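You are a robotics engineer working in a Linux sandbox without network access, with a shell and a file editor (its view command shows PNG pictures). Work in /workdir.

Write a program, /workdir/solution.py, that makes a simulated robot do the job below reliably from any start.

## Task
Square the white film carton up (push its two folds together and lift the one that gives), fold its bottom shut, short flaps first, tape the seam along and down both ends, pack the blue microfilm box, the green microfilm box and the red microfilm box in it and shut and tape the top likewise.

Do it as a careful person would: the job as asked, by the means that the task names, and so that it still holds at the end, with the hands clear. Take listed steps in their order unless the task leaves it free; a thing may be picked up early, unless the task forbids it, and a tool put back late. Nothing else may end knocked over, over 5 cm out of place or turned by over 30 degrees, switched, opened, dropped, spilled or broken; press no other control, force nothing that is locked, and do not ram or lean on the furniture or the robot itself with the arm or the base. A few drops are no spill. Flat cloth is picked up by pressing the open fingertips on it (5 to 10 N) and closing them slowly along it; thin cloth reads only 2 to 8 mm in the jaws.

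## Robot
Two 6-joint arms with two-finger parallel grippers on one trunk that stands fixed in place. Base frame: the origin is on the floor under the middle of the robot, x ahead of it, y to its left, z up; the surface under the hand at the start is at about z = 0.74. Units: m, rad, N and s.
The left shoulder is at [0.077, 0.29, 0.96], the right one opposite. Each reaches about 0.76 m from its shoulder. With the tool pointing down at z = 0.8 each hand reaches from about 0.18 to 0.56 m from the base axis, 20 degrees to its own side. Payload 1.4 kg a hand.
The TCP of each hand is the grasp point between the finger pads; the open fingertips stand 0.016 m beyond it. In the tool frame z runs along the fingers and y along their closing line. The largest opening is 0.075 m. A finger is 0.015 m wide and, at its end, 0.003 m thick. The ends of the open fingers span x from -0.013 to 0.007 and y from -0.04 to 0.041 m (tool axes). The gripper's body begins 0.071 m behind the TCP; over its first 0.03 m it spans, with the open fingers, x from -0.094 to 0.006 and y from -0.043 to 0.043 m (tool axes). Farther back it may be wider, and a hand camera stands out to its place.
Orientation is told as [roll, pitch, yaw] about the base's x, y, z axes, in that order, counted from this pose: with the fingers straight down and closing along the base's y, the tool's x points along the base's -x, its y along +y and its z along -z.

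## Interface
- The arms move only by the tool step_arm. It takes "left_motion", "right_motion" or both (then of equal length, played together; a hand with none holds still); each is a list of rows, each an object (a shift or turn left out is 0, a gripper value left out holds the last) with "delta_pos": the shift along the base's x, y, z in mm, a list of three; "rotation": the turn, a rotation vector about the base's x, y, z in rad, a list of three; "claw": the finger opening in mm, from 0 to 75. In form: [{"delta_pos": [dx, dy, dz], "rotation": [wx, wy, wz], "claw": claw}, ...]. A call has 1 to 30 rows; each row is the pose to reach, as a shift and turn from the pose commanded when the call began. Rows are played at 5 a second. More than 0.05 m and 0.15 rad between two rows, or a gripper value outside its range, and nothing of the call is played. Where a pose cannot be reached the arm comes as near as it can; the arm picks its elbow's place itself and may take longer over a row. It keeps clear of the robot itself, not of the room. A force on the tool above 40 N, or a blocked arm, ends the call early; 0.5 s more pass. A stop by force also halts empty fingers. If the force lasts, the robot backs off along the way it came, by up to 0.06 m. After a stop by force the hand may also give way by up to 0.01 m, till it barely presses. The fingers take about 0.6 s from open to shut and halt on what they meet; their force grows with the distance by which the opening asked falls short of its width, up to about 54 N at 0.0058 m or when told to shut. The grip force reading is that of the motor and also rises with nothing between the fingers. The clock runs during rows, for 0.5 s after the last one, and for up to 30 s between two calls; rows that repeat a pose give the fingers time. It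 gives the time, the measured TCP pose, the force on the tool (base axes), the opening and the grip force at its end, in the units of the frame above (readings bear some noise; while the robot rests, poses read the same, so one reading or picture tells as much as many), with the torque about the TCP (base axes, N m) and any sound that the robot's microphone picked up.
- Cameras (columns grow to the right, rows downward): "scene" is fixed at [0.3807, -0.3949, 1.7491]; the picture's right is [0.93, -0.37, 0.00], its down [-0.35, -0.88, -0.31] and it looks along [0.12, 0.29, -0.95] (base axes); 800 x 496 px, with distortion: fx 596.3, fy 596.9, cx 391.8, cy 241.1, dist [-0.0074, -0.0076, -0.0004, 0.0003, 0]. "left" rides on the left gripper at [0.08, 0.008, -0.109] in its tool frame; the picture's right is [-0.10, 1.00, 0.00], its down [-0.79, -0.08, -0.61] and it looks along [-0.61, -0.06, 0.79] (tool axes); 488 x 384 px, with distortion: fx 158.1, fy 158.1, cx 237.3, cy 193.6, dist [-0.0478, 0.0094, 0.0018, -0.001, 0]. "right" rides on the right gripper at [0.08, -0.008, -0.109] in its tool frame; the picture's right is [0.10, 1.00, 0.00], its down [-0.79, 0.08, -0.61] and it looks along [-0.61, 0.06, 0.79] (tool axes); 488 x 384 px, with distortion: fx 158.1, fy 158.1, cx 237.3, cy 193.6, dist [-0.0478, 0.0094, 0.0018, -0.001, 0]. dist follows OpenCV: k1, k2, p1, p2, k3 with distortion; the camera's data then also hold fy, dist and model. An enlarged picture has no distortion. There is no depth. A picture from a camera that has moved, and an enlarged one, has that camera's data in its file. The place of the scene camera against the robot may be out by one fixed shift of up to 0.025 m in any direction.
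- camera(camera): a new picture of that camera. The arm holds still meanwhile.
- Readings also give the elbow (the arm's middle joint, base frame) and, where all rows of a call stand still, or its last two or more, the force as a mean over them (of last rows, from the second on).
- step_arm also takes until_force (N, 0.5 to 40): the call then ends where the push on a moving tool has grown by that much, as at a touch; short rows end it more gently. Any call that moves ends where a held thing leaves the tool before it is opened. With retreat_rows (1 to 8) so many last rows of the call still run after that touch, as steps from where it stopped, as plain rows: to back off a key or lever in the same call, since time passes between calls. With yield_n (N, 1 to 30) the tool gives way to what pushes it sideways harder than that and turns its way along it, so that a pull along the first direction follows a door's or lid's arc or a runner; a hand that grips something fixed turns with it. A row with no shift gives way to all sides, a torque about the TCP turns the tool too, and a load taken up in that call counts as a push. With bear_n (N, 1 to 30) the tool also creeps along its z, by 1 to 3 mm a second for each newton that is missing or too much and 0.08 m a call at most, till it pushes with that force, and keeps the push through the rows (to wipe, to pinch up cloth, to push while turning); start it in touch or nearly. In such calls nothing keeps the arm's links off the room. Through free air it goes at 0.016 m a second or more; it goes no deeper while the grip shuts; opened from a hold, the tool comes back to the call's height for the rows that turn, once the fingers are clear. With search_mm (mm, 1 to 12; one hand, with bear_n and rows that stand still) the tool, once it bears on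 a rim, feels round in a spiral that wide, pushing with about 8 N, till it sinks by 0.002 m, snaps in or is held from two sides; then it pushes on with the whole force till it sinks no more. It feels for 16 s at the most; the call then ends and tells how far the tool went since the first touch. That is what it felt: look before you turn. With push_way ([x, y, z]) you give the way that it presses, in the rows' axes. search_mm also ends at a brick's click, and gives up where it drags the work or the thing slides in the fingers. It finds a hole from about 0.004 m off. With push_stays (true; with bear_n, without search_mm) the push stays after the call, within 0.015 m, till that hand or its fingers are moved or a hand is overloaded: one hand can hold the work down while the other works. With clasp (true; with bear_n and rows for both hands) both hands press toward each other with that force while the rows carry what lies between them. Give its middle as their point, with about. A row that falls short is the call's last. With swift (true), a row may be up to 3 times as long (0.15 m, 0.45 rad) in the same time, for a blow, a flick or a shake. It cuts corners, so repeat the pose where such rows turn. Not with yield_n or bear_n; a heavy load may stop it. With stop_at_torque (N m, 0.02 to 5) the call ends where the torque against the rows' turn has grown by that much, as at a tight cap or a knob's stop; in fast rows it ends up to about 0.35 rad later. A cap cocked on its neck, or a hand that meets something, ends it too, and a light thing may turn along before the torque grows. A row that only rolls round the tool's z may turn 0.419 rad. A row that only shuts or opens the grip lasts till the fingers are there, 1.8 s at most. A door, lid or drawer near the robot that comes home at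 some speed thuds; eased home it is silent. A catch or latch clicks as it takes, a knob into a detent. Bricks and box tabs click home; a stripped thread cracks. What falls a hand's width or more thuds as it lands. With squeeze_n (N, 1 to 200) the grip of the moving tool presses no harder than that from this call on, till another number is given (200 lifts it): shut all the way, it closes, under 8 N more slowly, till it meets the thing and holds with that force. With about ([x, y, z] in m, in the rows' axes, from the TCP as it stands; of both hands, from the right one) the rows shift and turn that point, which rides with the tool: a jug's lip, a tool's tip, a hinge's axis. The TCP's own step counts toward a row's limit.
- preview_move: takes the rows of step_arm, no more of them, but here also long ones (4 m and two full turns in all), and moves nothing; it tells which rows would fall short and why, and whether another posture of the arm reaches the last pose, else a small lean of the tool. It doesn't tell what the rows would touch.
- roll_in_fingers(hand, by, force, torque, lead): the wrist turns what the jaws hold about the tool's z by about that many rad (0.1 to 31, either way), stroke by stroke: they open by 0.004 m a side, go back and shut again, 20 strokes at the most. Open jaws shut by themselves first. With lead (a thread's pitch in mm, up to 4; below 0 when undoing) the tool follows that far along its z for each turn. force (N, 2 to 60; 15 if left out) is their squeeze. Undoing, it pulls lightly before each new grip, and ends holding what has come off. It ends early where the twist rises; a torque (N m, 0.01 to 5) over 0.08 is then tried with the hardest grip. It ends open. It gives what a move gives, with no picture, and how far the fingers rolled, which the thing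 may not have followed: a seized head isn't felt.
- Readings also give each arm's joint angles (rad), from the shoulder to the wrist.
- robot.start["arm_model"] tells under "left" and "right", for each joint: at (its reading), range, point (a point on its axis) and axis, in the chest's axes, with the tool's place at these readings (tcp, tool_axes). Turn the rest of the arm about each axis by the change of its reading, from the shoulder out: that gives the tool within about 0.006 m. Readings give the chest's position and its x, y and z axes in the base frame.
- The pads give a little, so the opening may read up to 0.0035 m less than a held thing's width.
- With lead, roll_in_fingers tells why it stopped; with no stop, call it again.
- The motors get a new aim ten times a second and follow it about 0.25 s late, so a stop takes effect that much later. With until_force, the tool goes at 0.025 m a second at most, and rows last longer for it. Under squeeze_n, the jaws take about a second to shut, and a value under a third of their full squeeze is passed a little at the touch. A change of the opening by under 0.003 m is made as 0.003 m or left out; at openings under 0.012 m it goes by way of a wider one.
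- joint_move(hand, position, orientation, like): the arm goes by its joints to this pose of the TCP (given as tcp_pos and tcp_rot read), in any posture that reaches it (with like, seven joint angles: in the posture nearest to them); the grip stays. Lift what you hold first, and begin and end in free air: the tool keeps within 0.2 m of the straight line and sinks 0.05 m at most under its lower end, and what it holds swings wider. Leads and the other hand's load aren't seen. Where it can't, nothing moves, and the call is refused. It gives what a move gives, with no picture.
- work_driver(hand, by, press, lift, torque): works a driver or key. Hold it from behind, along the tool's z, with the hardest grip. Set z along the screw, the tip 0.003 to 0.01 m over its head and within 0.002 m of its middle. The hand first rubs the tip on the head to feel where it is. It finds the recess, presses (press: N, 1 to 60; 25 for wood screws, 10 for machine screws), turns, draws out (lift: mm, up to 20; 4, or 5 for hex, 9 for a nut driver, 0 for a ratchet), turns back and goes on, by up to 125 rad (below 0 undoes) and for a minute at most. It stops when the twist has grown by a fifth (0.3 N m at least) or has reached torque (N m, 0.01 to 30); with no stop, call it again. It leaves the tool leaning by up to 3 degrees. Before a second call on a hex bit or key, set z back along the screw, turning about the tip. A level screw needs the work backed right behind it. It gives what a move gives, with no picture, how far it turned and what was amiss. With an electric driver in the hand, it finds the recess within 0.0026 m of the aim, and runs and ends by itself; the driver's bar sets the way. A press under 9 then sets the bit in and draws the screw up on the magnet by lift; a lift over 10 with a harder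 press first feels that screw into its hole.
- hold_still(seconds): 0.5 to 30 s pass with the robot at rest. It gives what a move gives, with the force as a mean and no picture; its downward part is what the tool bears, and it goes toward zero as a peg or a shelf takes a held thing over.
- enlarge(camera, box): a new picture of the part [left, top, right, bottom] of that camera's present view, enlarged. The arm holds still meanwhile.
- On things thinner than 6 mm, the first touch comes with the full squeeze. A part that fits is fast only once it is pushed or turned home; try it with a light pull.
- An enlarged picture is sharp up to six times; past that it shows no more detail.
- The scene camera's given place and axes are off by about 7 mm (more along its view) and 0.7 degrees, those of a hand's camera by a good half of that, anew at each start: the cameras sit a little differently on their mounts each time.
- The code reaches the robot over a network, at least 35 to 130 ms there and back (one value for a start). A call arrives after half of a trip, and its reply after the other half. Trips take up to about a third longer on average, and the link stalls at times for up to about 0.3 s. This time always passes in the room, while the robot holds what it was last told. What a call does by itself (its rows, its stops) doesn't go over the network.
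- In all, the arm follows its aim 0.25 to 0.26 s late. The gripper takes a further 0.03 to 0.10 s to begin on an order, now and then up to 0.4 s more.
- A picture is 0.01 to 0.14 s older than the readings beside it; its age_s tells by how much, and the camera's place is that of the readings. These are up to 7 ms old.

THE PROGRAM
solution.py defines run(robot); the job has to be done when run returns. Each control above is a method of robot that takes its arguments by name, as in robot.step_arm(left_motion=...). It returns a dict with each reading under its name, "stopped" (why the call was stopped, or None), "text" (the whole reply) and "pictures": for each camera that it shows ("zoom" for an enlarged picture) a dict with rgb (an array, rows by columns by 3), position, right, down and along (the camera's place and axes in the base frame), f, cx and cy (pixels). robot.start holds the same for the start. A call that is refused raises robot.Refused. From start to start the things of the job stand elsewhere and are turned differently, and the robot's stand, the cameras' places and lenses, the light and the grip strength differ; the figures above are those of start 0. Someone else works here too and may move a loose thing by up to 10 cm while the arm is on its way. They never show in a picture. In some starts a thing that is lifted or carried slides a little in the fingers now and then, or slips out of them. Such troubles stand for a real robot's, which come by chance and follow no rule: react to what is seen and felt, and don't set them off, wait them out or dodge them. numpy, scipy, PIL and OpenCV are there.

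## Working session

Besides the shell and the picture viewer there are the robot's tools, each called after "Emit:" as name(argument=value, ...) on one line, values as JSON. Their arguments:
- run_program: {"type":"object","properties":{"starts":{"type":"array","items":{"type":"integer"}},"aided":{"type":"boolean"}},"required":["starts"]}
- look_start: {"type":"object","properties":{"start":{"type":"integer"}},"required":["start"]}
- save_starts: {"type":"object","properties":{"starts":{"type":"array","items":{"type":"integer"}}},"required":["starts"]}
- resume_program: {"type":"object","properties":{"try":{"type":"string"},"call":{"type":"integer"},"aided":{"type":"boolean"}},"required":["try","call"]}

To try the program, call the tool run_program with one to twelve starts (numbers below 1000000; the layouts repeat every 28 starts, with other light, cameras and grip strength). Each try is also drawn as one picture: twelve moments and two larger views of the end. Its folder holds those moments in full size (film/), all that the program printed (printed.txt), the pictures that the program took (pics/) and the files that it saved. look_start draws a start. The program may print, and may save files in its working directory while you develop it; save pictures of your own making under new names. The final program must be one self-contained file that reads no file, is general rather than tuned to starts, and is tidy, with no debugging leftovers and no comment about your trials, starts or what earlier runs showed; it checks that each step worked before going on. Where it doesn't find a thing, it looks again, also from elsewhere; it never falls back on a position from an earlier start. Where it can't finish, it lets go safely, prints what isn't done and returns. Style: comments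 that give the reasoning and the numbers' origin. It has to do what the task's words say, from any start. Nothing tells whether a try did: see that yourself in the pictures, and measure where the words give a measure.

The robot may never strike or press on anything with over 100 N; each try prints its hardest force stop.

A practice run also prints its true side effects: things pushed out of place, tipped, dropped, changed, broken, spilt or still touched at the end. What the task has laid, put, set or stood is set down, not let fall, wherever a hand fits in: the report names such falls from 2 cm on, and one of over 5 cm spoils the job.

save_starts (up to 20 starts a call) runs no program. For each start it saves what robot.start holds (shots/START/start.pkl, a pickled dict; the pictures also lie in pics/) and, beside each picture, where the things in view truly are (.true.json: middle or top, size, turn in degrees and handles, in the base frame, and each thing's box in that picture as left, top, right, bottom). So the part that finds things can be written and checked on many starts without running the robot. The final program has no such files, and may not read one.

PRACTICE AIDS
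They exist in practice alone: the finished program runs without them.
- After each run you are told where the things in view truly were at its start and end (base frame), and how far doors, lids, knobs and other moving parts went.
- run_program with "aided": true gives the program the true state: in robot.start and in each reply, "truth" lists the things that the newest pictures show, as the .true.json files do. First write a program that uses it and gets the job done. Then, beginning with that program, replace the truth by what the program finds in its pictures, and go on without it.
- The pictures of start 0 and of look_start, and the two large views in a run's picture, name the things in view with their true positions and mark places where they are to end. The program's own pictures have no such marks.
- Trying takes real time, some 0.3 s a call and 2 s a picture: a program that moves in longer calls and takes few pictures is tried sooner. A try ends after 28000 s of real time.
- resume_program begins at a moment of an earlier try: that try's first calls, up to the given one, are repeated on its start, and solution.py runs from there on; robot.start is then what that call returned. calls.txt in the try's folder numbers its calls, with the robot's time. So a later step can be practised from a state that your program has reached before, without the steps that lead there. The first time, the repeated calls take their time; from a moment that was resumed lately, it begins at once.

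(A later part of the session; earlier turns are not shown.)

```bash
cd /workdir && cat p/20_hands.py p/30_things.py
```

```text
# ---------------------------------------------------------------- moving

ARM_GAP = 0.03                             # the robot refuses to bring its arms much nearer to each other
NO_BALLS = np.zeros((0, 4))


class Hands:
    """Both arms: what they were last told, where they are, and moves along lines or round obstacles."""

    def __init__(self, robot):
        self.robot = robot
        self.reply = robot.start
        self.arm = {h: Arm(robot.start, h) for h in HANDS}
        self.aim = {h: self.at(h) for h in HANDS}
        self.load = {h: NO_BALLS for h in HANDS}               # balls of what is carried, in the tool frame
        self.weight = {h: [] for h in HANDS}                   # and its weight as a load
        self.heard = ""                                        # the sounds during the last move

    def obstacles(self):
        return {}

    def at(self, hand):
        turn = Rotation.from_euler("xyz", self.reply[hand + "_tcp_rot"]).as_matrix()
        return pose(self.reply[hand + "_tcp_pos"], turn @ DOWN)

    def joints(self, hand):
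        return np.array(self.reply[hand + "_joint angles"])[JOINTS]

    def width(self, hand):
        return self.reply[hand + "_width"]

    def shape(self, hand, opening=None):
        return np.vstack([gripper_balls(self.width(hand) if opening is None else opening), self.load[hand]])

    def carry(self, hand, grip=None, balls=NO_BALLS, weight=0.0, middle=(0, 0, 0)):
        """Note what a hand holds; grip is the tool's pose in the thing's frame."""
        back = np.eye(4) if grip is None else inv(grip)
        self.load[hand] = np.c_[app(back, balls[:, :3]), balls[:, 3]]
        self.weight[hand] = [(app(back, middle), -weight * EZ)]

    def pushing(self, hand, T, force=(0, 0, 0), at=TIP):
        """The aim with which the tool rests at T, bears what it carries and pushes with this force."""
        return self.arm[hand].against(T, self.weight[hand] + [(at, -np.asarray(force, float))])

    def wait(self, seconds):
        self.reply = self.robot.hold_still(seconds=seconds)

    def go(self, left=None, right=None, step=0.03, turn=0.1, claw=None, rest=0, **options):
        """Straight moves through one pose or a list of them for each hand, by step and turn a row, with
        `rest` still rows at the end. claw gives openings in m."""
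        claw = claw or {}
        ways = {h: [self.aim[h]] + (T if isinstance(T, list) else [T])
                for h, T in zip(HANDS, (left, right)) if T is not None}
        count = max([len(w) for w in ways.values()] + [2])
        ways.update({h: [self.aim[h]] * count for h in claw if h not in ways})
        rows = []
        for k in range(count - 1):
            n = max(1, math.ceil(max(max(np.divide(apart(w[k], w[k + 1]), (step, turn))) for w in ways.values())))
            rows += [{h: between(w[k], w[k + 1], (i + 1) / n) for h, w in ways.items()} for i in range(n)]
        rows += rows[-1:] * rest
        self.heard = ""
        while rows:
            motion = {h + "_motion": [{"delta_pos": (1e3 * (row[h][:3, 3] - self.aim[h][:3, 3])).tolist(),
                                       "rotation": rotvec(row[h][:3, :3] @ self.aim[h][:3, :3].T).tolist(),
                                       **({"claw": 1e3 * claw[h]} if h in claw else {})} for row in rows[:30]]
                      for h in ways}
            self.reply = self.robot.step_arm(**motion, **options)
            self.heard += str(self.reply.get("heard", ""))
            why = self.reply["stopped"] or ("out of reach" if "out of reach" in self.reply["text"] else None)
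            if why is None:
                self.aim.update(rows[:30][-1])
                rows = rows[30:]
                continue
            # After a stop the robot counts on from where the tools are.
            self.aim.update({h: self.at(h) for h in ways})
            if "left the tool" not in why or any(len(self.load[h]) for h in ways):
                raise Failed("a move was cut short: " + why)
            # A flap sliding off an empty hand counts as a lost load, too; that move simply goes on.
            rows = rows[int(re.search(r"row (\d+)", why).group(1)) - 1:]
            rows = [{h: between(self.aim[h], rows[0][h], f) for h in ways} for f in (0.33, 0.67)] + rows

    def move(self, hand, poses, claw=None, **options):
        self.go(**{hand: poses}, claw=None if claw is None else {hand: claw}, **options)

    def jaws(self, hand, opening, **options):
        self.go(claw={hand: opening}, rest=2, **options)

    def bear(self, hand, force=(0, 0, 0)):
        """Push with this force, and no other, from where the tool is."""
        self.move(hand, self.pushing(hand, self.at(hand), force), step=0.008, rest=1)

    def catch_up(self, ends):
        """Soft arms trail what friction holds back, so add what these hands still lack of their ends."""
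        for _ in range(3):
            self.go(**{h: moved(self.aim[h], (T - self.at(h))[:3, 3] * [1, 1, 0]) for h, T in ends.items()},
                    step=0.006, rest=2)

    def room(self, ignore=()):
        return Room({name: box for name, box in self.obstacles().items() if not name.startswith(tuple(ignore))})

    def clearance(self, hand, poses, shape, room, margin=0.06):
        """The least gap to the obstacles over these poses; -1 if one of them is out of reach."""
        joints = []
        for T in poses:
            joints.append(self.arm[hand].ik(T, margin))
            if joints[-1] is None:
                return -1.0
        return min(room.gaps(self.arm[hand].balls(q, shape)).min() for q in joints)

    def gap(self, hand, name, T=None):
        """How near the hand and its load are to the obstacles of this name."""
        shape = self.shape(hand)
        room = Room({key: box for key, box in self.obstacles().items() if key.startswith(name)})
        return room.gaps(np.c_[app(self.at(hand) if T is None else T, shape[:, :3]), shape[:, 3]]).min()

    def back_off(self, hand):
        """Draw the hand back along its fingers, upward or aside, whichever way is the most open."""
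        T = self.at(hand)
        ways = [[moved(T, way * d) for d in (0.012, 0.025, 0.04, 0.055)]
                for way in (-T[:3, 2], EZ, unit(EZ - T[:3, 2] * 1.01), SIDE[hand] * EY, -EX)]
        ways = [way for way in ways if self.arm[hand].slack(way[-1]) > 0.03] or ways[:1]
        way = max(ways, key=lambda way: sum(self.gap(hand, "", T) for T in way))
        self.move(hand, self.pushing(hand, way[-1]), step=0.012)

    def withdraw(self, hand, claw=None):
        self.travel(hand, pose([0.3, SIDE[hand] * 0.4, 1.0], rot(EY, -rad(15)) @ DOWN), claw)

    def travel(self, hand, goal, claw=None, ignore=(), margin=0.025, step=0.04):
        """Bring one hand to a pose, round the obstacles and the other arm."""
        arm, other = self.arm[hand], OTHER[hand]
        goal = self.pushing(hand, goal)
        start, end = arm.ik(self.aim[hand], -0.01), arm.ik(goal, 0.0)
        if end is None:
            raise Failed("a pose is out of the %s arm's reach" % hand)
        start = self.joints(hand) if start is None else start
        room = self.room(ignore)
        shape = self.shape(hand) if claw is None else np.vstack([self.shape(hand), gripper_balls(claw)])
        fellow = self.arm[other].balls(self.joints(other), self.shape(other))[::2]

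        def gaps(q):
            balls = arm.balls(q, shape)
            return np.append(room.gaps(balls), ball_gap(balls[::2], fellow) - ARM_GAP)

        # What is nearer than the margin at either end may be passed as near as that, but only near that end.
        ends = [(q, np.minimum(gaps(q), margin) - 0.003) for q in (start, end)]

        def free(q):
            need = np.min([least + 0.06 * np.abs(q - there).max() for there, least in ends], axis=0)
            return np.all(gaps(q) > np.minimum(need, np.maximum(ends[0][1], ends[1][1])))

        way = find_way(start, end, free, np.maximum(arm.lo + 0.05, [-1.6, -1, 0.4, -2, 0, -3]), arm.hi - 0.05)
        if way is None:
            raise Failed("no free way for the %s arm" % hand)
        poses = []
        for a, b in zip(way, way[1:]):
            n = int(max(np.abs(b - a).max() / 0.09, apart(arm.fk(a), arm.fk(b))[0] / (0.8 * step))) + 1
            poses += [arm.fk(a + (b - a) * (i + 1) / n) for i in range(n)] + [arm.fk(b)]
        self.move(hand, poses[:-1], claw, step=step + 0.008, turn=0.145)


# ---------------------------------------------------------------- the things of the job
# Sizes are those of the job's own things, measured once from enlarged pictures.

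TABLE = 0.74
LONG, WIDE, CARD = 0.12, 0.085, 0.0035     # half length and width between the inner faces; thickness
WALL, END_WALL, FLAP = 0.058, 0.0545, 0.085    # half heights of the long and short walls; flap length
OPEN, SHUT = (0, 0, 0, 0), (90, 90, 90, 90)    # flap angles: near, left, far, right
BOX = np.array([0.049, 0.02, 0.049])       # half sizes of a microfilm box
COLOURS = ("blue", "green", "red")
FLAT = 2.0                                 # degrees between the walls of the flat carton
JAWS_OPEN = 0.072
FORK = 0.04
STRADDLE = 0.05                            # the opening with which one hand holds both long flaps down


@dataclass
class Carton:
    """The carton at a place on the table: x away from the robot, y along its length to the left.
    Lying, the place is under its lower long wall and the upper flaps face the robot."""
    place: np.ndarray
    standing: bool = False
    square: float = 90.0                   # angle between a long and a short wall
    upper: tuple = OPEN
    lower: tuple = OPEN

    def middle(self):
        """The frame in the middle of the tube, z toward the upper flaps."""
        if self.standing:
            return self.place @ pose(EZ * (WALL + (FLAP if self.lower == OPEN else CARD)))
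        a = rad(self.square)
        return self.place @ pose([0, -WIDE * math.cos(a), WIDE * math.sin(a) + CARD], rot(EY, -np.pi / 2))

    def top(self):
        """The frame in the middle of the opening, at the height of the long flaps' creases."""
        return self.middle() @ pose(EZ * WALL)

    def plates(self):
        """Walls and flaps as boxes: a pose and half sizes each."""
        a, middle, plates = rad(self.square), self.middle(), {}
        across = WIDE * np.array([math.sin(a), -math.cos(a), 0])
        corners = [-across - LONG * EY, -across + LONG * EY, across + LONG * EY, across - LONG * EY]
        for i in range(4):
            p, q = corners[i], corners[(i + 1) % 4]
            along, half, height = unit(q - p), np.linalg.norm(q - p) / 2, (WALL, END_WALL)[i % 2]
            out = np.cross(EZ, along)
            plates["wall %d" % i] = (middle @ pose((p + q + out * CARD) / 2, axes(out, along)),
                                     [half, height, CARD / 2])
            for end, angles in ((1, self.upper), (-1, self.lower)):
                c, s = math.cos(rad(angles[i])), math.sin(rad(angles[i]))
                way, face = end * EZ * c - out * s, out * c + end * EZ * s
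                centre = (p + q + way * FLAP + face * CARD) / 2 + end * EZ * height
                plates["flap %d %d" % (i, end)] = (middle @ pose(centre, axes(face, along)),
                                                   [half, FLAP / 2, CARD / 2])
        return plates


# The tape gun's frame, as it lies: x from the handle to the roller, z up. The tape leaves toward +y.
ROLLER, ROLLER_R = np.array([0.141, -0.05, 0.0]), 0.0125
ROLL, ROLL_R = np.array([0.034, 0.0075, 0.0]), 0.055
HANDLE_Y, GUN_HALF = -0.017, np.array([0.154, 0.063, 0.029])
HANDLE = (pose([-0.092, HANDLE_Y, 0]), (0.0615, 0.011, 0.015))
GUN_BALLS = np.array([(x, HANDLE_Y, 0, 0.016) for x in np.linspace(-0.14, -0.03, 6)]
                     + [(*(ROLL + 0.03 * rot(EZ, a)[:, 0]), 0.029) for a in np.arange(8) * np.pi / 4]
                     + [(x, y, z, 0.0125) for x, y in ((0.141, -0.05), (0.137, -0.03), (0.11, -0.028))
                        for z in (-0.016, 0.016)])
BOX_BALLS = np.array([(x, 0, z, 0.02) for x in np.linspace(-0.032, 0.032, 3) for z in np.linspace(-0.029, 0.029, 3)])


@dataclass(frozen=True)
class Kind:
    """What is needed to find, grip and carry a loose thing."""
    title: str
    hand: str
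    lookouts: list                         # where that hand looks for it; None is the scene camera
    blocks: list                           # its shape as an obstacle
    balls: np.ndarray                      # and as a load
    width: float                           # in the jaws
    squeeze: float
    weight: float
    middle: tuple = (0, 0, 0)


KINDS = {colour: Kind(colour + " box", "left", [None, (0.36, 0.22, 1.0), (0.42, 0.04, 1.02), (0.4, 0.4, 1.0)],
                      [(np.eye(4), BOX)], BOX_BALLS, 0.04, 20, 1.5) for colour in COLOURS}
KINDS["gun"] = Kind("tape gun", "right", [(0.42, -0.5, 0.96), (0.32, -0.42, 1.0), (0.42, -0.6, 0.96), None],
                    [(pose([0.066, 0, 0]), (0.088, *GUN_HALF[1:])), HANDLE], GUN_BALLS, 0.022, 200, 4.3, (0.02, 0, 0))


def leaning(side, lean, pitch=0.0, turn=0.0):
    """Fingers down and closing along x, the wrist leaning toward the side's end (+1 left) and back toward
    the robot by pitch, all turned about the vertical. The camera is on the left. Angles in degrees."""
    down = [0, -side * math.sin(rad(lean)), -math.cos(rad(lean))]
    return rot(EZ, rad(turn)) @ rot(EY, -rad(pitch)) @ axes(down, EY)


def on_flap(out, crease, angle, r):
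    """A point on a flap's outer face, r from its crease, with the flap's direction and outward normal."""
    c, s = math.cos(rad(angle)), math.sin(rad(angle))
    way, face = EZ * c - out * s, out * c + EZ * s
    return crease + way * r + face * CARD, way, face


def fork(side, angle):
    """Jaws open by FORK astride a short flap, with the pad of the outer finger on it."""
    point, _, _ = on_flap(side * EY, side * EY * LONG - EZ * CARD, angle, 0.062)
    lean = np.interp(angle, [0, 55], [0, 18])
    return tip_pose(point, rot(EX, -side * rad(lean)) @ rot(EY, -rad(43)) @ DOWN, TIP + side * EY * FORK / 2)


def creaser(side, angle):
    """Shut fingertips on the middle of a short flap. The left hand has its slanted side toward the flap,
    so it must lean farther to stay clear of it."""
    point, _, face = on_flap(side * EY, side * EY * LONG - EZ * CARD, angle, 0.06)
    lean = np.interp(angle, [0, 105], [58, 34] if side > 0 else [42, 20])
    return tip_pose(point + 0.0015 * face, leaning(side, lean, 15 if side > 0 else 25))


def presser(height):
    """The right gripper with its slanted side level, which is long enough to lie on both short flaps."""
    z = rot(EZ, rad(2)) @ rot(EX, -rad(49.5)) @ EY
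    return tip_pose([-0.034, 0.066, height], axes(z, EZ), (-0.006, 0, 0.016))


def flap_grip(side):
    """Jaws on the left or right short flap, in the frame of the carton's middle. So high up, the arms only
    reach with their wrists well back."""
    return pose([-0.012, side * (LONG + CARD / 2), END_WALL + FLAP - 0.01], rot(EY, -rad(43)) @ DOWN)


def edge_grip(slant, bend=0.0):
    """The left jaws on the free edge of the far long flap, in the frame of the carton's middle. They point
    to the right, slant degrees from square to that edge, and bend the flap outward."""
    R = axes(-EZ * math.cos(rad(slant)) - EY * math.sin(rad(slant)), -EZ)
    return pose([WIDE + CARD / 2, 0.02, WALL + FLAP - 0.014], rot(EY, rad(bend)) @ R)


def long_grip(side, angle):
    """The left jaws round the left edge of the far (+1) or near long flap. They point nearly along its
    crease, so that folding it is mostly a roll of the wrist."""
    point, way, face = on_flap(side * EX, side * EX * WIDE, angle, 0.052)
    slant = rad(70 if side > 0 else 80)
    return pose(point - face * CARD / 2 + EY * 0.103, axes(-way * math.cos(slant) - EY * math.sin(slant), -way))


def anchor(angle, lift=0.0):
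    """The right fingertips on the far flap."""
    point, _, face = on_flap(EX, EX * WIDE, angle, 0.045)
    return tip_pose(point + face * lift - EY * 0.06, leaning(-1, 18, 18))


def holder(angle, lift=0.0):
    """The left hand, open by STRADDLE, with its near fingertip on the near flap. When that is shut, the
    other fingertip is on the far flap."""
    point, _, face = on_flap(-EX, -EX * WIDE, angle, WIDE - 0.018)
    R = leaning(1, 36, np.interp(angle, [0, 90], [15, 0]), 22)
    return tip_pose(point + face * lift + EY * 0.078, R, TIP - np.sign(R[0, 1]) * EY * (STRADDLE / 2 + 0.001))


def steadier(lift=0.0):
    """The shut left fingertips on the lid. Of all poses this keeps the left arm farthest above the right
    one, while that leads the gun down the left end wall."""
    heading = rot(EZ, rad(-42))
    R = axes(heading @ rot(EY, -rad(32)) @ -EZ, -heading[:, 0]) @ rot(EZ, rad(-26))
    return tip_pose([-0.018, 0.062, CARD + lift], R)


def clasp(side, slant, turn):
    """A shut hand's tips at the origin, on an end wall; a slant of 90 degrees is square to it. Only the
    pads bite, and they only touch within 30 degrees of that. The hand is rolled by turn, top away."""
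    z = rot(EY, rad(25)) @ [math.cos(rad(slant)), -side * math.sin(rad(slant)), 0]
    return tip_pose(np.zeros(3), axes(z, -side * EY) @ rot(EZ, -side * rad(turn)), (0.005, 0, 0.016))


def gun_grip(flip, x, lean=0):
    """The tool in the gun's frame, from above on the handle; flip 1 has the camera toward the roller.
    With a lean the wrist stays back toward the handle's end."""
    return backed(pose([x, HANDLE_Y, 0], rot(EY, -rad(lean)) @ axes(-EZ, flip * EX)), -0.008)


def box_grip(flip, x=0.0, lean=0, tilt=0, depth=0.014):
    """The tool in a box's frame (x along it, z up), on its two large faces and depth below its top."""
    return pose([x, 0, BOX[2] - depth], rot(EX, rad(tilt)) @ rot(EY, -rad(lean)) @ axes(-EZ, flip * EX))


def gun_at(y, z, lean):
    """The gun's pose with its roller over the seam, the handle leaning to the left by lean degrees."""
    return tip_pose([0, y, z], axes(-EX, -rot(EX, -rad(lean)) @ EZ), ROLLER)
```

```bash
cd /workdir && cat p/35_view.py p/40_eyes.py
```

```text
# ---------------------------------------------------------------- pictures

CORNERS = np.array([(x, y, z) for x in (-1, 1) for y in (-1, 1) for z in (-1, 1)], float)


def block(T, half):
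    return app(T, CORNERS * half)


def drum(middle, radius, half):
    return np.array([middle + radius * rot(EZ, a)[:, 0] + z * EZ
                     for a in np.arange(20) * np.pi / 10 for z in (-half, half)])


def placed(parts):
    return lambda T: [app(T, part) for part in parts]


def grown(mask, pixels):
    """A mask made larger by so many pixels, or smaller if below zero."""
    disc = cv2.getStructuringElement(cv2.MORPH_ELLIPSE, (2 * abs(pixels) + 1,) * 2)
    return (cv2.dilate if pixels > 0 else cv2.erode)(mask.astype(np.uint8), disc) > 0


def patches(mask, least):
    """The pixels of each connected patch of at least that many, the largest first."""
    _, labels, stats, _ = cv2.connectedComponentsWithStats(mask.astype(np.uint8))
    area = stats[1:, cv2.CC_STAT_AREA]
    return [np.argwhere(labels == i + 1)[:, ::-1] for i in np.argsort(-area) if area[i] >= least]


class View:
    """A picture freed of its distortion and sorted into colours.

    Colours are told by two log ratios, blue to red and green to both, which shade does not change. They
    are counted from the table's, which takes out the camera's cast. On that scale card and labels lie at
    (-0.45, 0), the boxes at (0.6, 0), (-0.2, 0.5) and (-1.6, -0.5), and tape at (-1.65, 0.1); the limits
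    below lie about halfway between."""

    def __init__(self, picture, fix, bare):
        """bare(view) gives pixels that should mostly show the bare table."""
        self.K = np.array([[picture["f"], 0, picture["cx"]], [0, picture.get("fy", picture["f"]), picture["cy"]],
                           [0, 0, 1]])
        self.T = fix @ pose(picture["position"], axes(picture["along"], picture["right"]))
        rgb = cv2.undistort(picture["rgb"], self.K, np.array(picture.get("dist", np.zeros(5)), float))
        rgb = cv2.GaussianBlur(rgb.astype(np.float32), (0, 0), 0.7)
        self.light = rgb.max(2)
        self.shape = self.light.shape
        self.x, self.y, _ = self.on_level(np.dstack(np.indices(self.shape)[::-1]), TABLE).transpose(2, 0, 1)
        red, green, blue = np.log(rgb + 6).transpose(2, 0, 1)
        values = np.dstack([blue - red, green - (red + blue) / 2, self.light])
        sample = values[bare(self) & (self.light > 50)]
        if len(sample) < 300:
            raise Failed("the table is not in view")
        sample = sample[np.abs(sample[:, 0] - np.percentile(sample[:, 0], 75)) < 0.2]      # the bluer part
        u, v, light = (values - np.median(sample, 0) * [1, 1, 0]).transpose(2, 0, 1)
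        light /= np.median(sample[:, 2])
        lit, plain = light > 0.22, np.abs(v) < 0.14
        self.blueness = u
        self.colour = {"table": lit & plain & (u > -0.23) & (u < 0.3),
                       "white": (light > 0.42) & plain & (u < -0.23) & (u > -0.9),
                       "blue": lit & plain & (u > 0.36),
                       "green": lit & (v > 0.24) & (u > -0.8),
                       "red": lit & (v < -0.22) & (u < -0.7),
                       "orange": lit & (v > -0.2) & (u < -1.0)}
        # The floor is as pale as card and the furniture as brown as tape, so only the table's outline counts.
        near = (self.x > 0.1) & (self.x < 1.2) & (np.abs(self.y) < 1.1)
        found = patches(grown(self.colour["table"] & near, -2), 100)
        if not found:
            raise Failed("the table is not in view")
        self.outline = cv2.convexHull(np.vstack([p for p in found if len(p) > len(found[0]) / 30]))[:, 0]
        self.open = self.fill(self.outline)

    def fill(self, pixels):
        return cv2.fillConvexPoly(np.zeros(self.shape, np.uint8), cv2.convexHull(pixels), 1) > 0

    def px(self, points):
        c = (np.asarray(points, float) - self.T[:3, 3]) @ self.T[:3, :3]
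        return c[..., :2] / np.maximum(c[..., 2:], 0.01) * self.K[[0, 1], [0, 1]] + self.K[:2, 2]

    def on_level(self, pixels, z):
        """Where the rays through these pixels come down to the height z."""
        flat = (np.asarray(pixels, float) - self.K[:2, 2]) / self.K[[0, 1], [0, 1]]
        rays = flat @ self.T[:3, :2].T + self.T[:3, 2]
        return self.T[:3, 3] + rays * (z - self.T[2, 3]) / np.minimum(rays[..., 2:], -1e-3)

    def cover(self, parts):
        """The pixels that these convex parts fill."""
        mask = np.zeros(self.shape, np.uint8)
        for part in parts:
            corners = np.rint(16 * np.clip(self.px(part), -2000, 2000)).astype(np.int32)
            cv2.fillConvexPoly(mask, cv2.convexHull(corners), 1, shift=4)
        return mask.view(bool)

    def cover_balls(self, balls, extra):
        mask = np.zeros(self.shape, np.uint8)
        depth = (balls[:, :3] - self.T[:3, 3]) @ self.T[:3, 2]
        for (u, v), radius, d in zip(self.px(balls[:, :3]), balls[:, 3], depth):
            if d > 0.05:
                cv2.circle(mask, (int(u), int(v)), int((radius + extra) * self.K[0, 0] / d), 1, -1)
        return mask.view(bool)

    def votes(self, wanted, hidden=False, doubtful=False):
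        """+1 where a pixel speaks for a thing of the wanted colours, -1 where the table shows, else 0."""
        plus = np.any([self.colour[name] for name in wanted], axis=0) & self.open & np.logical_not(doubtful)
        return (plus.astype(np.float32) - self.colour["table"]) * np.logical_not(hidden)

    def total(self, votes, parts):
        corners = [np.clip(self.px(part), -2000, 2000) for part in parts]
        every = np.vstack(corners)
        low = np.maximum(every.min(0), 0).astype(int)
        high = np.maximum(every.max(0) + 2, 0).astype(int)
        votes = votes[low[1]:high[1], low[0]:high[0]]
        if not votes.size:
            return 0.0
        mask = np.zeros(votes.shape, np.uint8)
        for c in corners:
            cv2.fillConvexPoly(mask, cv2.convexHull(np.rint(16 * (c - low)).astype(np.int32)), 1, shift=4)
        return cv2.mean(votes, mask)[0] * cv2.countNonZero(mask)

    def area(self, part):
        return cv2.contourArea(cv2.convexHull(self.px(part).astype(np.float32))) + 1

    def match(self, votes, parts):
        """Shares of the parts' outline where the picture bears it out, and where it speaks against it."""
        inside = self.cover(parts)
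        width = max(2, int(math.sqrt(inside.sum()) / 30))
        rim, ring = grown(inside, -width) & ~grown(inside, -2 * width), grown(inside, 2 * width) & ~grown(inside, width)
        if rim.sum() < 20 or ring.sum() < 20:
            return 0.0, 1.0
        return (min((votes[rim] > 0).mean(), (votes[ring] < 0).mean()),
                (votes[rim] < 0).mean() + (votes[ring] > 0).mean())


def climb(score, start, steps, rounds=5):
    """The best score near start and where it is, in steps that are halved from round to round. Each step
    from start costs a few pixels' worth, so that what the picture can't tell stays as it was."""
    start, steps = np.array(start, float), np.array(steps, float)
    best, value = start, score(start)
    moves = [s * e for e in np.diag(steps) for s in (-1, 1)]
    moves += [a + b for a in moves[:2] for b in moves[2:4]]
    for halving in range(rounds):
        better = True
        while better:
            better = False
            for move in moves:
                trial = best + move / 2 ** halving
                result = score(trial) - 3 * np.linalg.norm((trial - start) / steps)
                if result > value:
                    best, value, better = trial, result, True
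    return value, best


def xy_yaw(T):
    return np.array([T[0, 3], T[1, 3], yaw_of(T)])


def fit_pose(view, terms, guesses, rounds=5):
    """The pose on a level, starting from each of the guesses, at which the parts of all terms (pairs of
    votes and a function giving the parts for a pose) gather the most votes."""
    z = guesses[0][2, 3]

    def score(p):
        T = flat_pose(*p, z)
        return sum(view.total(votes, parts(T)) for votes, parts in terms)

    rough = max((climb(score, xy_yaw(T), (0.016, 0.016, 0.16), 2) for T in guesses), key=lambda r: r[0])[1]
    return flat_pose(*climb(score, rough, (0.008, 0.008, 0.08), rounds)[1], z)


def find_tips(view, empty, T):
    """The pixel at which the shut fingertips of a tool, read to be at T, truly show; None if unsure.
    Fingers are what is no longer blue over the table, or far darker than any shadow over card."""
    wedge = app(T, [(x, s * half, z) for z, slant, half in ((0.016, -0.0035, 0.002), (0, -0.019, 0.004))
                    for x in (slant, 0.007) for s in (-1, 1)])
    tip = view.px(app(T, TIP))
    along = unit(tip - view.px(T[:3, 3]))
    mm = view.K[0, 0] / np.linalg.norm(app(T, TIP) - view.T[:3, 3]) / 1000

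    def end(pixels):
        reach = pixels @ along
        middle = pixels[reach > reach.max() - 5 * mm].mean(0)
        return middle + along * (reach.max() - middle @ along)

    blue, card = grown(empty.colour["table"], -1), empty.colour["white"] & empty.open
    fingers = blue & (view.blueness < empty.blueness - 0.12) | card & (view.light < 0.62 * empty.light)
    # The camera may be out by 25 + 7 mm, and by 0.7 degrees at a metre.
    near = cv2.circle(np.zeros(view.shape, np.uint8), tip.astype(int), int(75 * mm), 1, -1) > 0
    found = patches(grown(grown(fingers & near, 1), -1), 150 * mm * mm)
    if not found:
        return None
    point = end(found[0])
    ahead = cv2.circle(np.zeros(view.shape, np.uint8), point.astype(int), int(8 * mm), 1, -1) > 0
    if (near & (blue | card))[ahead].mean() < 0.9:
        return None
    return tip + point - end(np.argwhere(view.cover([wedge]))[:, ::-1]) + 0.5 * along


def camera_fix(view, points, pixels):
    """The shift and turn of a camera that best explains these sightings. The spreads are the maker's for
    the camera (15 mm, 0.7 degrees) and 3 mm for where the fingertips truly are."""
    eye = view.T[:3, 3]

    def fix(p):
        R = cv2.Rodrigues(p[3:])[0]
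        return pose(eye + p[:3] - R @ eye, R)

    def misfit(p):
        scale = np.linalg.norm(points - eye, axis=1, keepdims=True) / view.K[0, 0]
        errors = (view.px(app(inv(fix(p)), points)) - pixels) * scale
        return np.r_[errors.ravel() / 0.003, p[:3] / 0.015, p[3:] / rad(0.5)]

    return fix(least_squares(misfit, np.zeros(6), x_scale=0.01, loss="soft_l1", f_scale=2.0).x)


# ---------------------------------------------------------------- finding things

LABEL = block(pose(EZ * BOX[2]), (0.042, 0.0135, 0))
GUN_PARTS = [drum(ROLL, ROLL_R, 0.024), block(*HANDLE)]
LEAFLET = {"sheet": (pose([-0.02, 0, 0.1325], rot(EY, rad(30))), (0.002, 0.21, 0.153)),
           "foot": (pose([0, 0, 0.001]), (0.0965, 0.21, 0.001))}
WORK_AREA = np.array([(x, y, TABLE + 0.03) for x in np.linspace(0.25, 0.65, 5) for y in np.linspace(-0.5, 0.35, 8)])
LEAFLET_PARTS = [block(*plate) for plate in LEAFLET.values()]


def carton_parts(carton):
    return [block(*plate) for plate in carton.plates().values()]


def turned(x, y, z, count, period):
    return [flat_pose(x, y, period * k / count, z) for k in range(count)]


def spot_box(view, colour, level=TABLE):
    """The pose of the upright box of this colour, or None. It has a white label on its top and on each
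    large face. Glare can take the colour out of the top, so the labels count most."""
    def labels(T):
        facing = np.sign(np.dot(view.T[:3, 3] - T[:3, 3], T[:3, 1]))
        return [app(T, LABEL), block(T @ pose([0, facing * BOX[1], 0.008]), (0.041, 0, 0.026))]

    own, white = view.colour[colour], view.colour["white"]
    _, numbers, stats, _ = cv2.connectedComponentsWithStats(white.astype(np.uint8), connectivity=4)
    best, found = 0.25, None
    for patch in patches(grown(grown(own, 4), -4), 40)[:3]:
        spots = [view.on_level(patch.mean(0), level + height)[:2] for height in (BOX[2], 2 * BOX[2])]
        if not (0.1 < spots[0][0] < 0.9 and -0.3 < spots[0][1] < 0.8):      # farther right lies the red gun
            continue
        # A label is white amid the colour, or a small patch of white beside it; carton and floor are large.
        guesses = [T for spot in spots for T in turned(*spot, level + BOX[2], 6, np.pi)]
        hull, size = view.fill(patch), view.area(block(guesses[0], BOX))
        label = white & (hull | (stats[numbers, cv2.CC_STAT_AREA] < size) & grown(hull, int(size ** 0.5 / 2)))
        body = (1.5 * own - 0.5 * view.colour["table"] - 0.3 * white).astype(np.float32)
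        T = fit_pose(view, [(body, placed([block(np.eye(4), BOX)])),
                            (np.where(label, 1.5, -1.0).astype(np.float32) - body, labels)], guesses, 4)
        top, whole = view.cover([app(T, LABEL)]), view.cover([block(T, BOX)])
        if top.sum() > 50 and grown(whole, 3)[patch[:, 1], patch[:, 0]].mean() > 0.7:
            quality = white[top].mean() - white[grown(top, 3) & ~grown(top, 1)].mean()
            quality *= min(1.0, own[whole].mean() / 0.15)
            if quality > best:
                best, found = quality, T
    return found


def spot_gun(view):
    """The pose of the tape gun lying on its side, by its orange roll and red handle, or None."""
    votes = view.votes(["orange", "red"])
    best, found = 0.3, None
    for patch in patches(grown((votes > 0) & view.colour["orange"], 2), 300)[:3]:
        hub = view.on_level(cv2.convexHull(patch)[:, 0], TABLE + 0.04).mean(0)
        guesses = [T @ pose(-ROLL) for T in turned(*hub[:2], TABLE + GUN_HALF[2], 16, 2 * np.pi)]
        T = fit_pose(view, [(votes, placed(GUN_PARTS[:1])), (2 * votes, placed(GUN_PARTS[1:]))], guesses, 4)
        quality = min(view.total(votes, [part]) / view.area(part) for part in (app(T, p) for p in GUN_PARTS))
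        if quality > best:
            best, found = quality, T
    return found


def spot(view, name, near=None):
    """The pose of a loose thing, or None. A box is the same turned round, so it is told as near to `near`."""
    if name == "gun":
        return spot_gun(view)
    T = spot_box(view, name)
    if T is not None and near is not None and np.dot(T[:3, 0], near[:3, 0]) < 0:
        return T @ flat_pose(0, 0, np.pi)
    return T


def sight_gaps(eye, points, balls):
    """By how much the line of sight from each point to the eye passes the nearest ball."""
    way = (eye - points) / np.linalg.norm(eye - points, axis=1, keepdims=True)
    d = balls[None, :, :3] - points[:, None]
    along = np.maximum((d * way[:, None]).sum(2, keepdims=True), 0)
    return (np.linalg.norm(d - along * way[:, None], axis=2) - balls[:, 3]).min(1)


class Eyes(Hands):
    """Where the things are, and the looking that keeps this up to date."""

    def __init__(self, robot):
        super().__init__(robot)
        self.eye = np.array(robot.start["pictures"]["scene"]["position"])
        self.fix = np.eye(4)               # from the scene camera's given pose to its true one
        self.front = self.left_edge = 0.38     # till measured: what the table covers in any case
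        self.carton = self.leaflet = None
        self.loose = {}                    # poses of the gun and of the boxes, by colour, while on the table

    def things(self):
        """Everything known to be on the table, as boxes."""
        things = {"%s %d" % (name, i): (T @ at, half) for name, T in self.loose.items()
                  for i, (at, half) in enumerate(KINDS[name].blocks)}
        if self.leaflet is not None:
            things.update({"leaflet " + name: (self.leaflet @ T, half) for name, (T, half) in LEAFLET.items()})
        if self.carton is not None:
            things.update({"carton " + name: plate for name, plate in self.carton.plates().items()})
        return things

    def obstacles(self):
        fixed = {"table": (pose([0.7, 0, TABLE - 0.05]), (0.54, 1, 0.05)),
                 "stand": (pose([0, 0, TABLE - 0.05]), (0.2, 0.7, 0.05)),
                 "shoulders": (pose([0, 0, 0.8]), (0.145, 0.7, 0.045)),      # as far as the robot keeps clear of them
                 "trunk": (pose([-0.1, 0, 1.0]), (0.1, 0.1, 0.8))}
        if self.carton is None:            # nothing is located yet: keep above the boxes' height and near
            fixed["unknown"] = (pose([0.7, 0, TABLE]), (0.54, 1, 2 * BOX[2] + 0.005))
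            fixed["beyond"] = (pose([0.85, 0, TABLE]), (0.25, 1, 0.3))
        return {**fixed, **self.things()}

    def arm_balls(self):
        return np.vstack([self.arm[h].balls(self.joints(h), self.shape(h)) for h in HANDS])

    def view(self, camera="scene"):
        picture = self.robot.camera(camera=camera)["pictures"][camera]
        return View(picture, self.fix if camera == "scene" else np.eye(4), self.bare)

    def bare(self, view):
        on_table = (view.x > self.front + 0.02) & (view.x < 0.85) & (view.y < self.left_edge - 0.02) & (view.y > -0.7)
        return on_table & ~view.cover([block(*box) for box in self.things().values()])

    def carton_votes(self, view):
        """Votes for card, leaving out the arms and the other things. The arms' white covers are wider than
        the balls that stand for them, so white near an arm doesn't count."""
        others = view.cover([block(*box) for name, box in self.things().items() if not name.startswith("carton")])
        arms = self.arm_balls()
        return view.votes(["white", "orange"], grown(others, 3) | view.cover_balls(arms, 0.008), grown(others, 12)
                          | view.cover_balls(arms[arms[:, 3] >= 0.04], 0.04) | view.cover_balls(arms, 0.018))

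    def step_aside(self, points=WORK_AREA, hands=HANDS):
        """Swing each of these arms to where it hides the fewest of the points from the scene camera."""
        for hand in hands:
            def hiding(q):
                return (sight_gaps(self.eye, points, self.arm[hand].balls(q, self.shape(hand))) < 0.025).mean()

            places = [pose(self.arm[hand].point[0] * [1, 1, 0], rot(EZ, SIDE[hand] * rad(heading)))
                      @ pose([0.22, 0, 1.02], DOWN) for heading in (45, 70, 100)]
            shares = [hiding(self.arm[hand].ik(T)) for T in places]
            if hiding(self.joints(hand)) > min(shares) + 0.05:
                self.travel(hand, places[int(np.argmin(shares))])

    def calibrate(self):
        """Correct the scene camera's pose by showing it the fingertips over the places of the work."""
        self.step_aside()
        empty = self.view()
        plain = cv2.blur((empty.colour["table"] | empty.colour["white"] & empty.open).astype(np.float32), (51, 51))
        body = gripper_balls(0.0)
        points, pixels = [], []
        for hand, across in (("left", (0.28, 0.12, -0.04)), ("right", (-0.06, -0.2, -0.34))):
            for y in across:
                # Of the places about there, take one with a plain background, and turn the tips into view.
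                places = np.array([(x, y + dy, 0.88) for x in (0.44, 0.4, 0.36) for dy in (0, -0.04, 0.04)])
                u, v = np.clip(empty.px(places), 0, np.array(empty.shape[::-1]) - 1).astype(int).T
                place = places[np.argmax(np.minimum(plain[v, u], 0.97))]
                poses = [tip_pose(place, axes(rot(EZ, rad(heading)) @ rot(EY, rad(45)) @ EX, EZ) @ rot(EZ, rad(roll)))
                         for heading in range(-90, 91, 30) for roll in (0, -90, 90)]
                poses = [T for T in poses if self.clearance(hand, [T], body, self.room(), 0.1) > 0.015]
                if not poses:
                    continue
                self.travel(hand, max(poses, key=lambda T: sight_gaps(self.eye, place[None], self.arm[hand].balls(
                    self.arm[hand].ik(T), body[body[:, 2] < -0.05]))[0]), 0.0)
                self.wait(0.5)
                pixel = find_tips(self.view(), empty, self.at(hand))
                if pixel is not None:
                    points.append(app(self.at(hand), TIP))
                    pixels.append(pixel)
            self.step_aside(hands=[hand])
        if len(points) < 2:
            raise Failed("the scene camera does not show the fingertips")
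        self.fix = camera_fix(empty, np.array(points), np.array(pixels))

    def read_table(self, view):
        """The table's edges, the flat carton and the leaflet: the near and the far one of two pale patches."""
        outline = view.on_level(view.outline, TABLE)
        self.front, self.left_edge = min(outline[:, 0].min(), 0.38), max(outline[:, 1].max(), 0.38)
        votes = self.carton_votes(view)
        pale = [view.on_level(patch, TABLE)[:, :2] for patch in patches(grown(grown(votes > 0, 2), -7), 2500)]
        pale.sort(key=lambda patch: patch[:, 0].mean())
        if not pale:
            raise Failed("the carton is not in view")
        if len(pale) > 1:
            far = np.vstack(pale[1:])
            guesses = [flat_pose(far[:, 0].min() + 0.1, np.median(far[:, 1]) + dy, 0, TABLE) for dy in (-0.08, 0, 0.08)]
            near = view.cover([np.c_[pale[0], np.full(len(pale[0]), TABLE)]])
            self.leaflet = fit_pose(view, [(votes * ~grown(near, 10), placed(LEAFLET_PARTS))], guesses)
        # Flat, the carton reaches from its lower long wall to the right, so its middle lies WIDE to that side.
        middle, (width, height), angle = cv2.minAreaRect(pale[0].astype(np.float32))
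        yaw = wrap(rad(angle + 90 * (width > height)), np.pi)
        self.carton = Carton(flat_pose(*middle, yaw, TABLE) @ pose(EY * WIDE), square=FLAT)

    def fit_carton(self, view, shapes, wide=False):
        """Of these cartons, the one that fits the picture best when shifted and turned on the table."""
        votes = self.carton_votes(view)
        fitted = []
        for carton in shapes:
            parts = carton_parts(replace(carton, place=np.eye(4)))
            guesses = [carton.place @ flat_pose(0, 0, turn) for turn in ((0, -0.3, 0.3) if wide else (0,))]
            fitted.append(replace(carton, place=fit_pose(view, [(votes, placed(parts))], guesses)))
        best = max(fitted, key=lambda carton: view.total(votes, carton_parts(carton)))
        return best, view.match(votes, carton_parts(best))

    def find_carton(self, *shapes, hands=HANDS):
        """Take a clear look at the carton, which has its known shape or one of those given."""
        shapes = shapes or [self.carton]
        for points in (np.vstack(carton_parts(shapes[0])), WORK_AREA):
            self.step_aside(points, hands)
            view = self.view()
            carton, (borne_out, gainsaid) = self.fit_carton(view, shapes, True)
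            log("    carton", xy_yaw(carton.place), carton.square, carton.standing, round(borne_out, 2), round(gainsaid, 2))  #D
            if borne_out > 0.3 and gainsaid < 0.25:
                self.carton = carton
                return view
        raise Failed("the carton is not seen as it should be")

    def check_carton(self):
        """With the hands about to touch it, make sure that nobody has moved the carton meanwhile."""
        view = self.view()
        votes, fitted = self.carton_votes(view), self.fit_carton(view, [self.carton])[0]
        gain = view.total(votes, carton_parts(fitted)) - view.total(votes, carton_parts(self.carton))
        shift, turn = apart(fitted.place, self.carton.place)
        log("    check", round(shift, 3), round(turn, 3), round(gain))  #D
        if (shift > 0.012 or turn > rad(4)) and gain > 600:      # pixels: 0.17 m of outline, 10 mm out
            raise Failed("the carton has moved")

    def find(self, name):
        """Look for a loose thing: a box with the scene camera first, then from above with a hand's. The
        gun lies where the scene picture ends."""
        hand = KINDS[name].hand
        self.loose.pop(name, None)
        for place in KINDS[name].lookouts:
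            if place is None:
                self.step_aside()
            else:
                R = rot(EZ, SIDE[hand] * rad(20)) @ rot(EY, -rad(15)) @ axes(-EZ, -SIDE[hand] * EY)
                self.travel(hand, pose(place, R), JAWS_OPEN)
            T = spot(self.view(hand if place else "scene"), name)
            if T is not None:
                self.loose[name] = T
                return
        raise Failed("the %s is not to be seen" % KINDS[name].title)

    def check_boxes(self, view):
        """Follow boxes that have been moved: those where the table now shows in their place."""
        for colour in COLOURS:
            if colour in self.loose:
                inside = grown(view.cover([block(self.loose[colour], BOX)]), -3)
                if (view.colour["table"] & inside).sum() > 0.3 * inside.sum():
                    self.find(colour)
```

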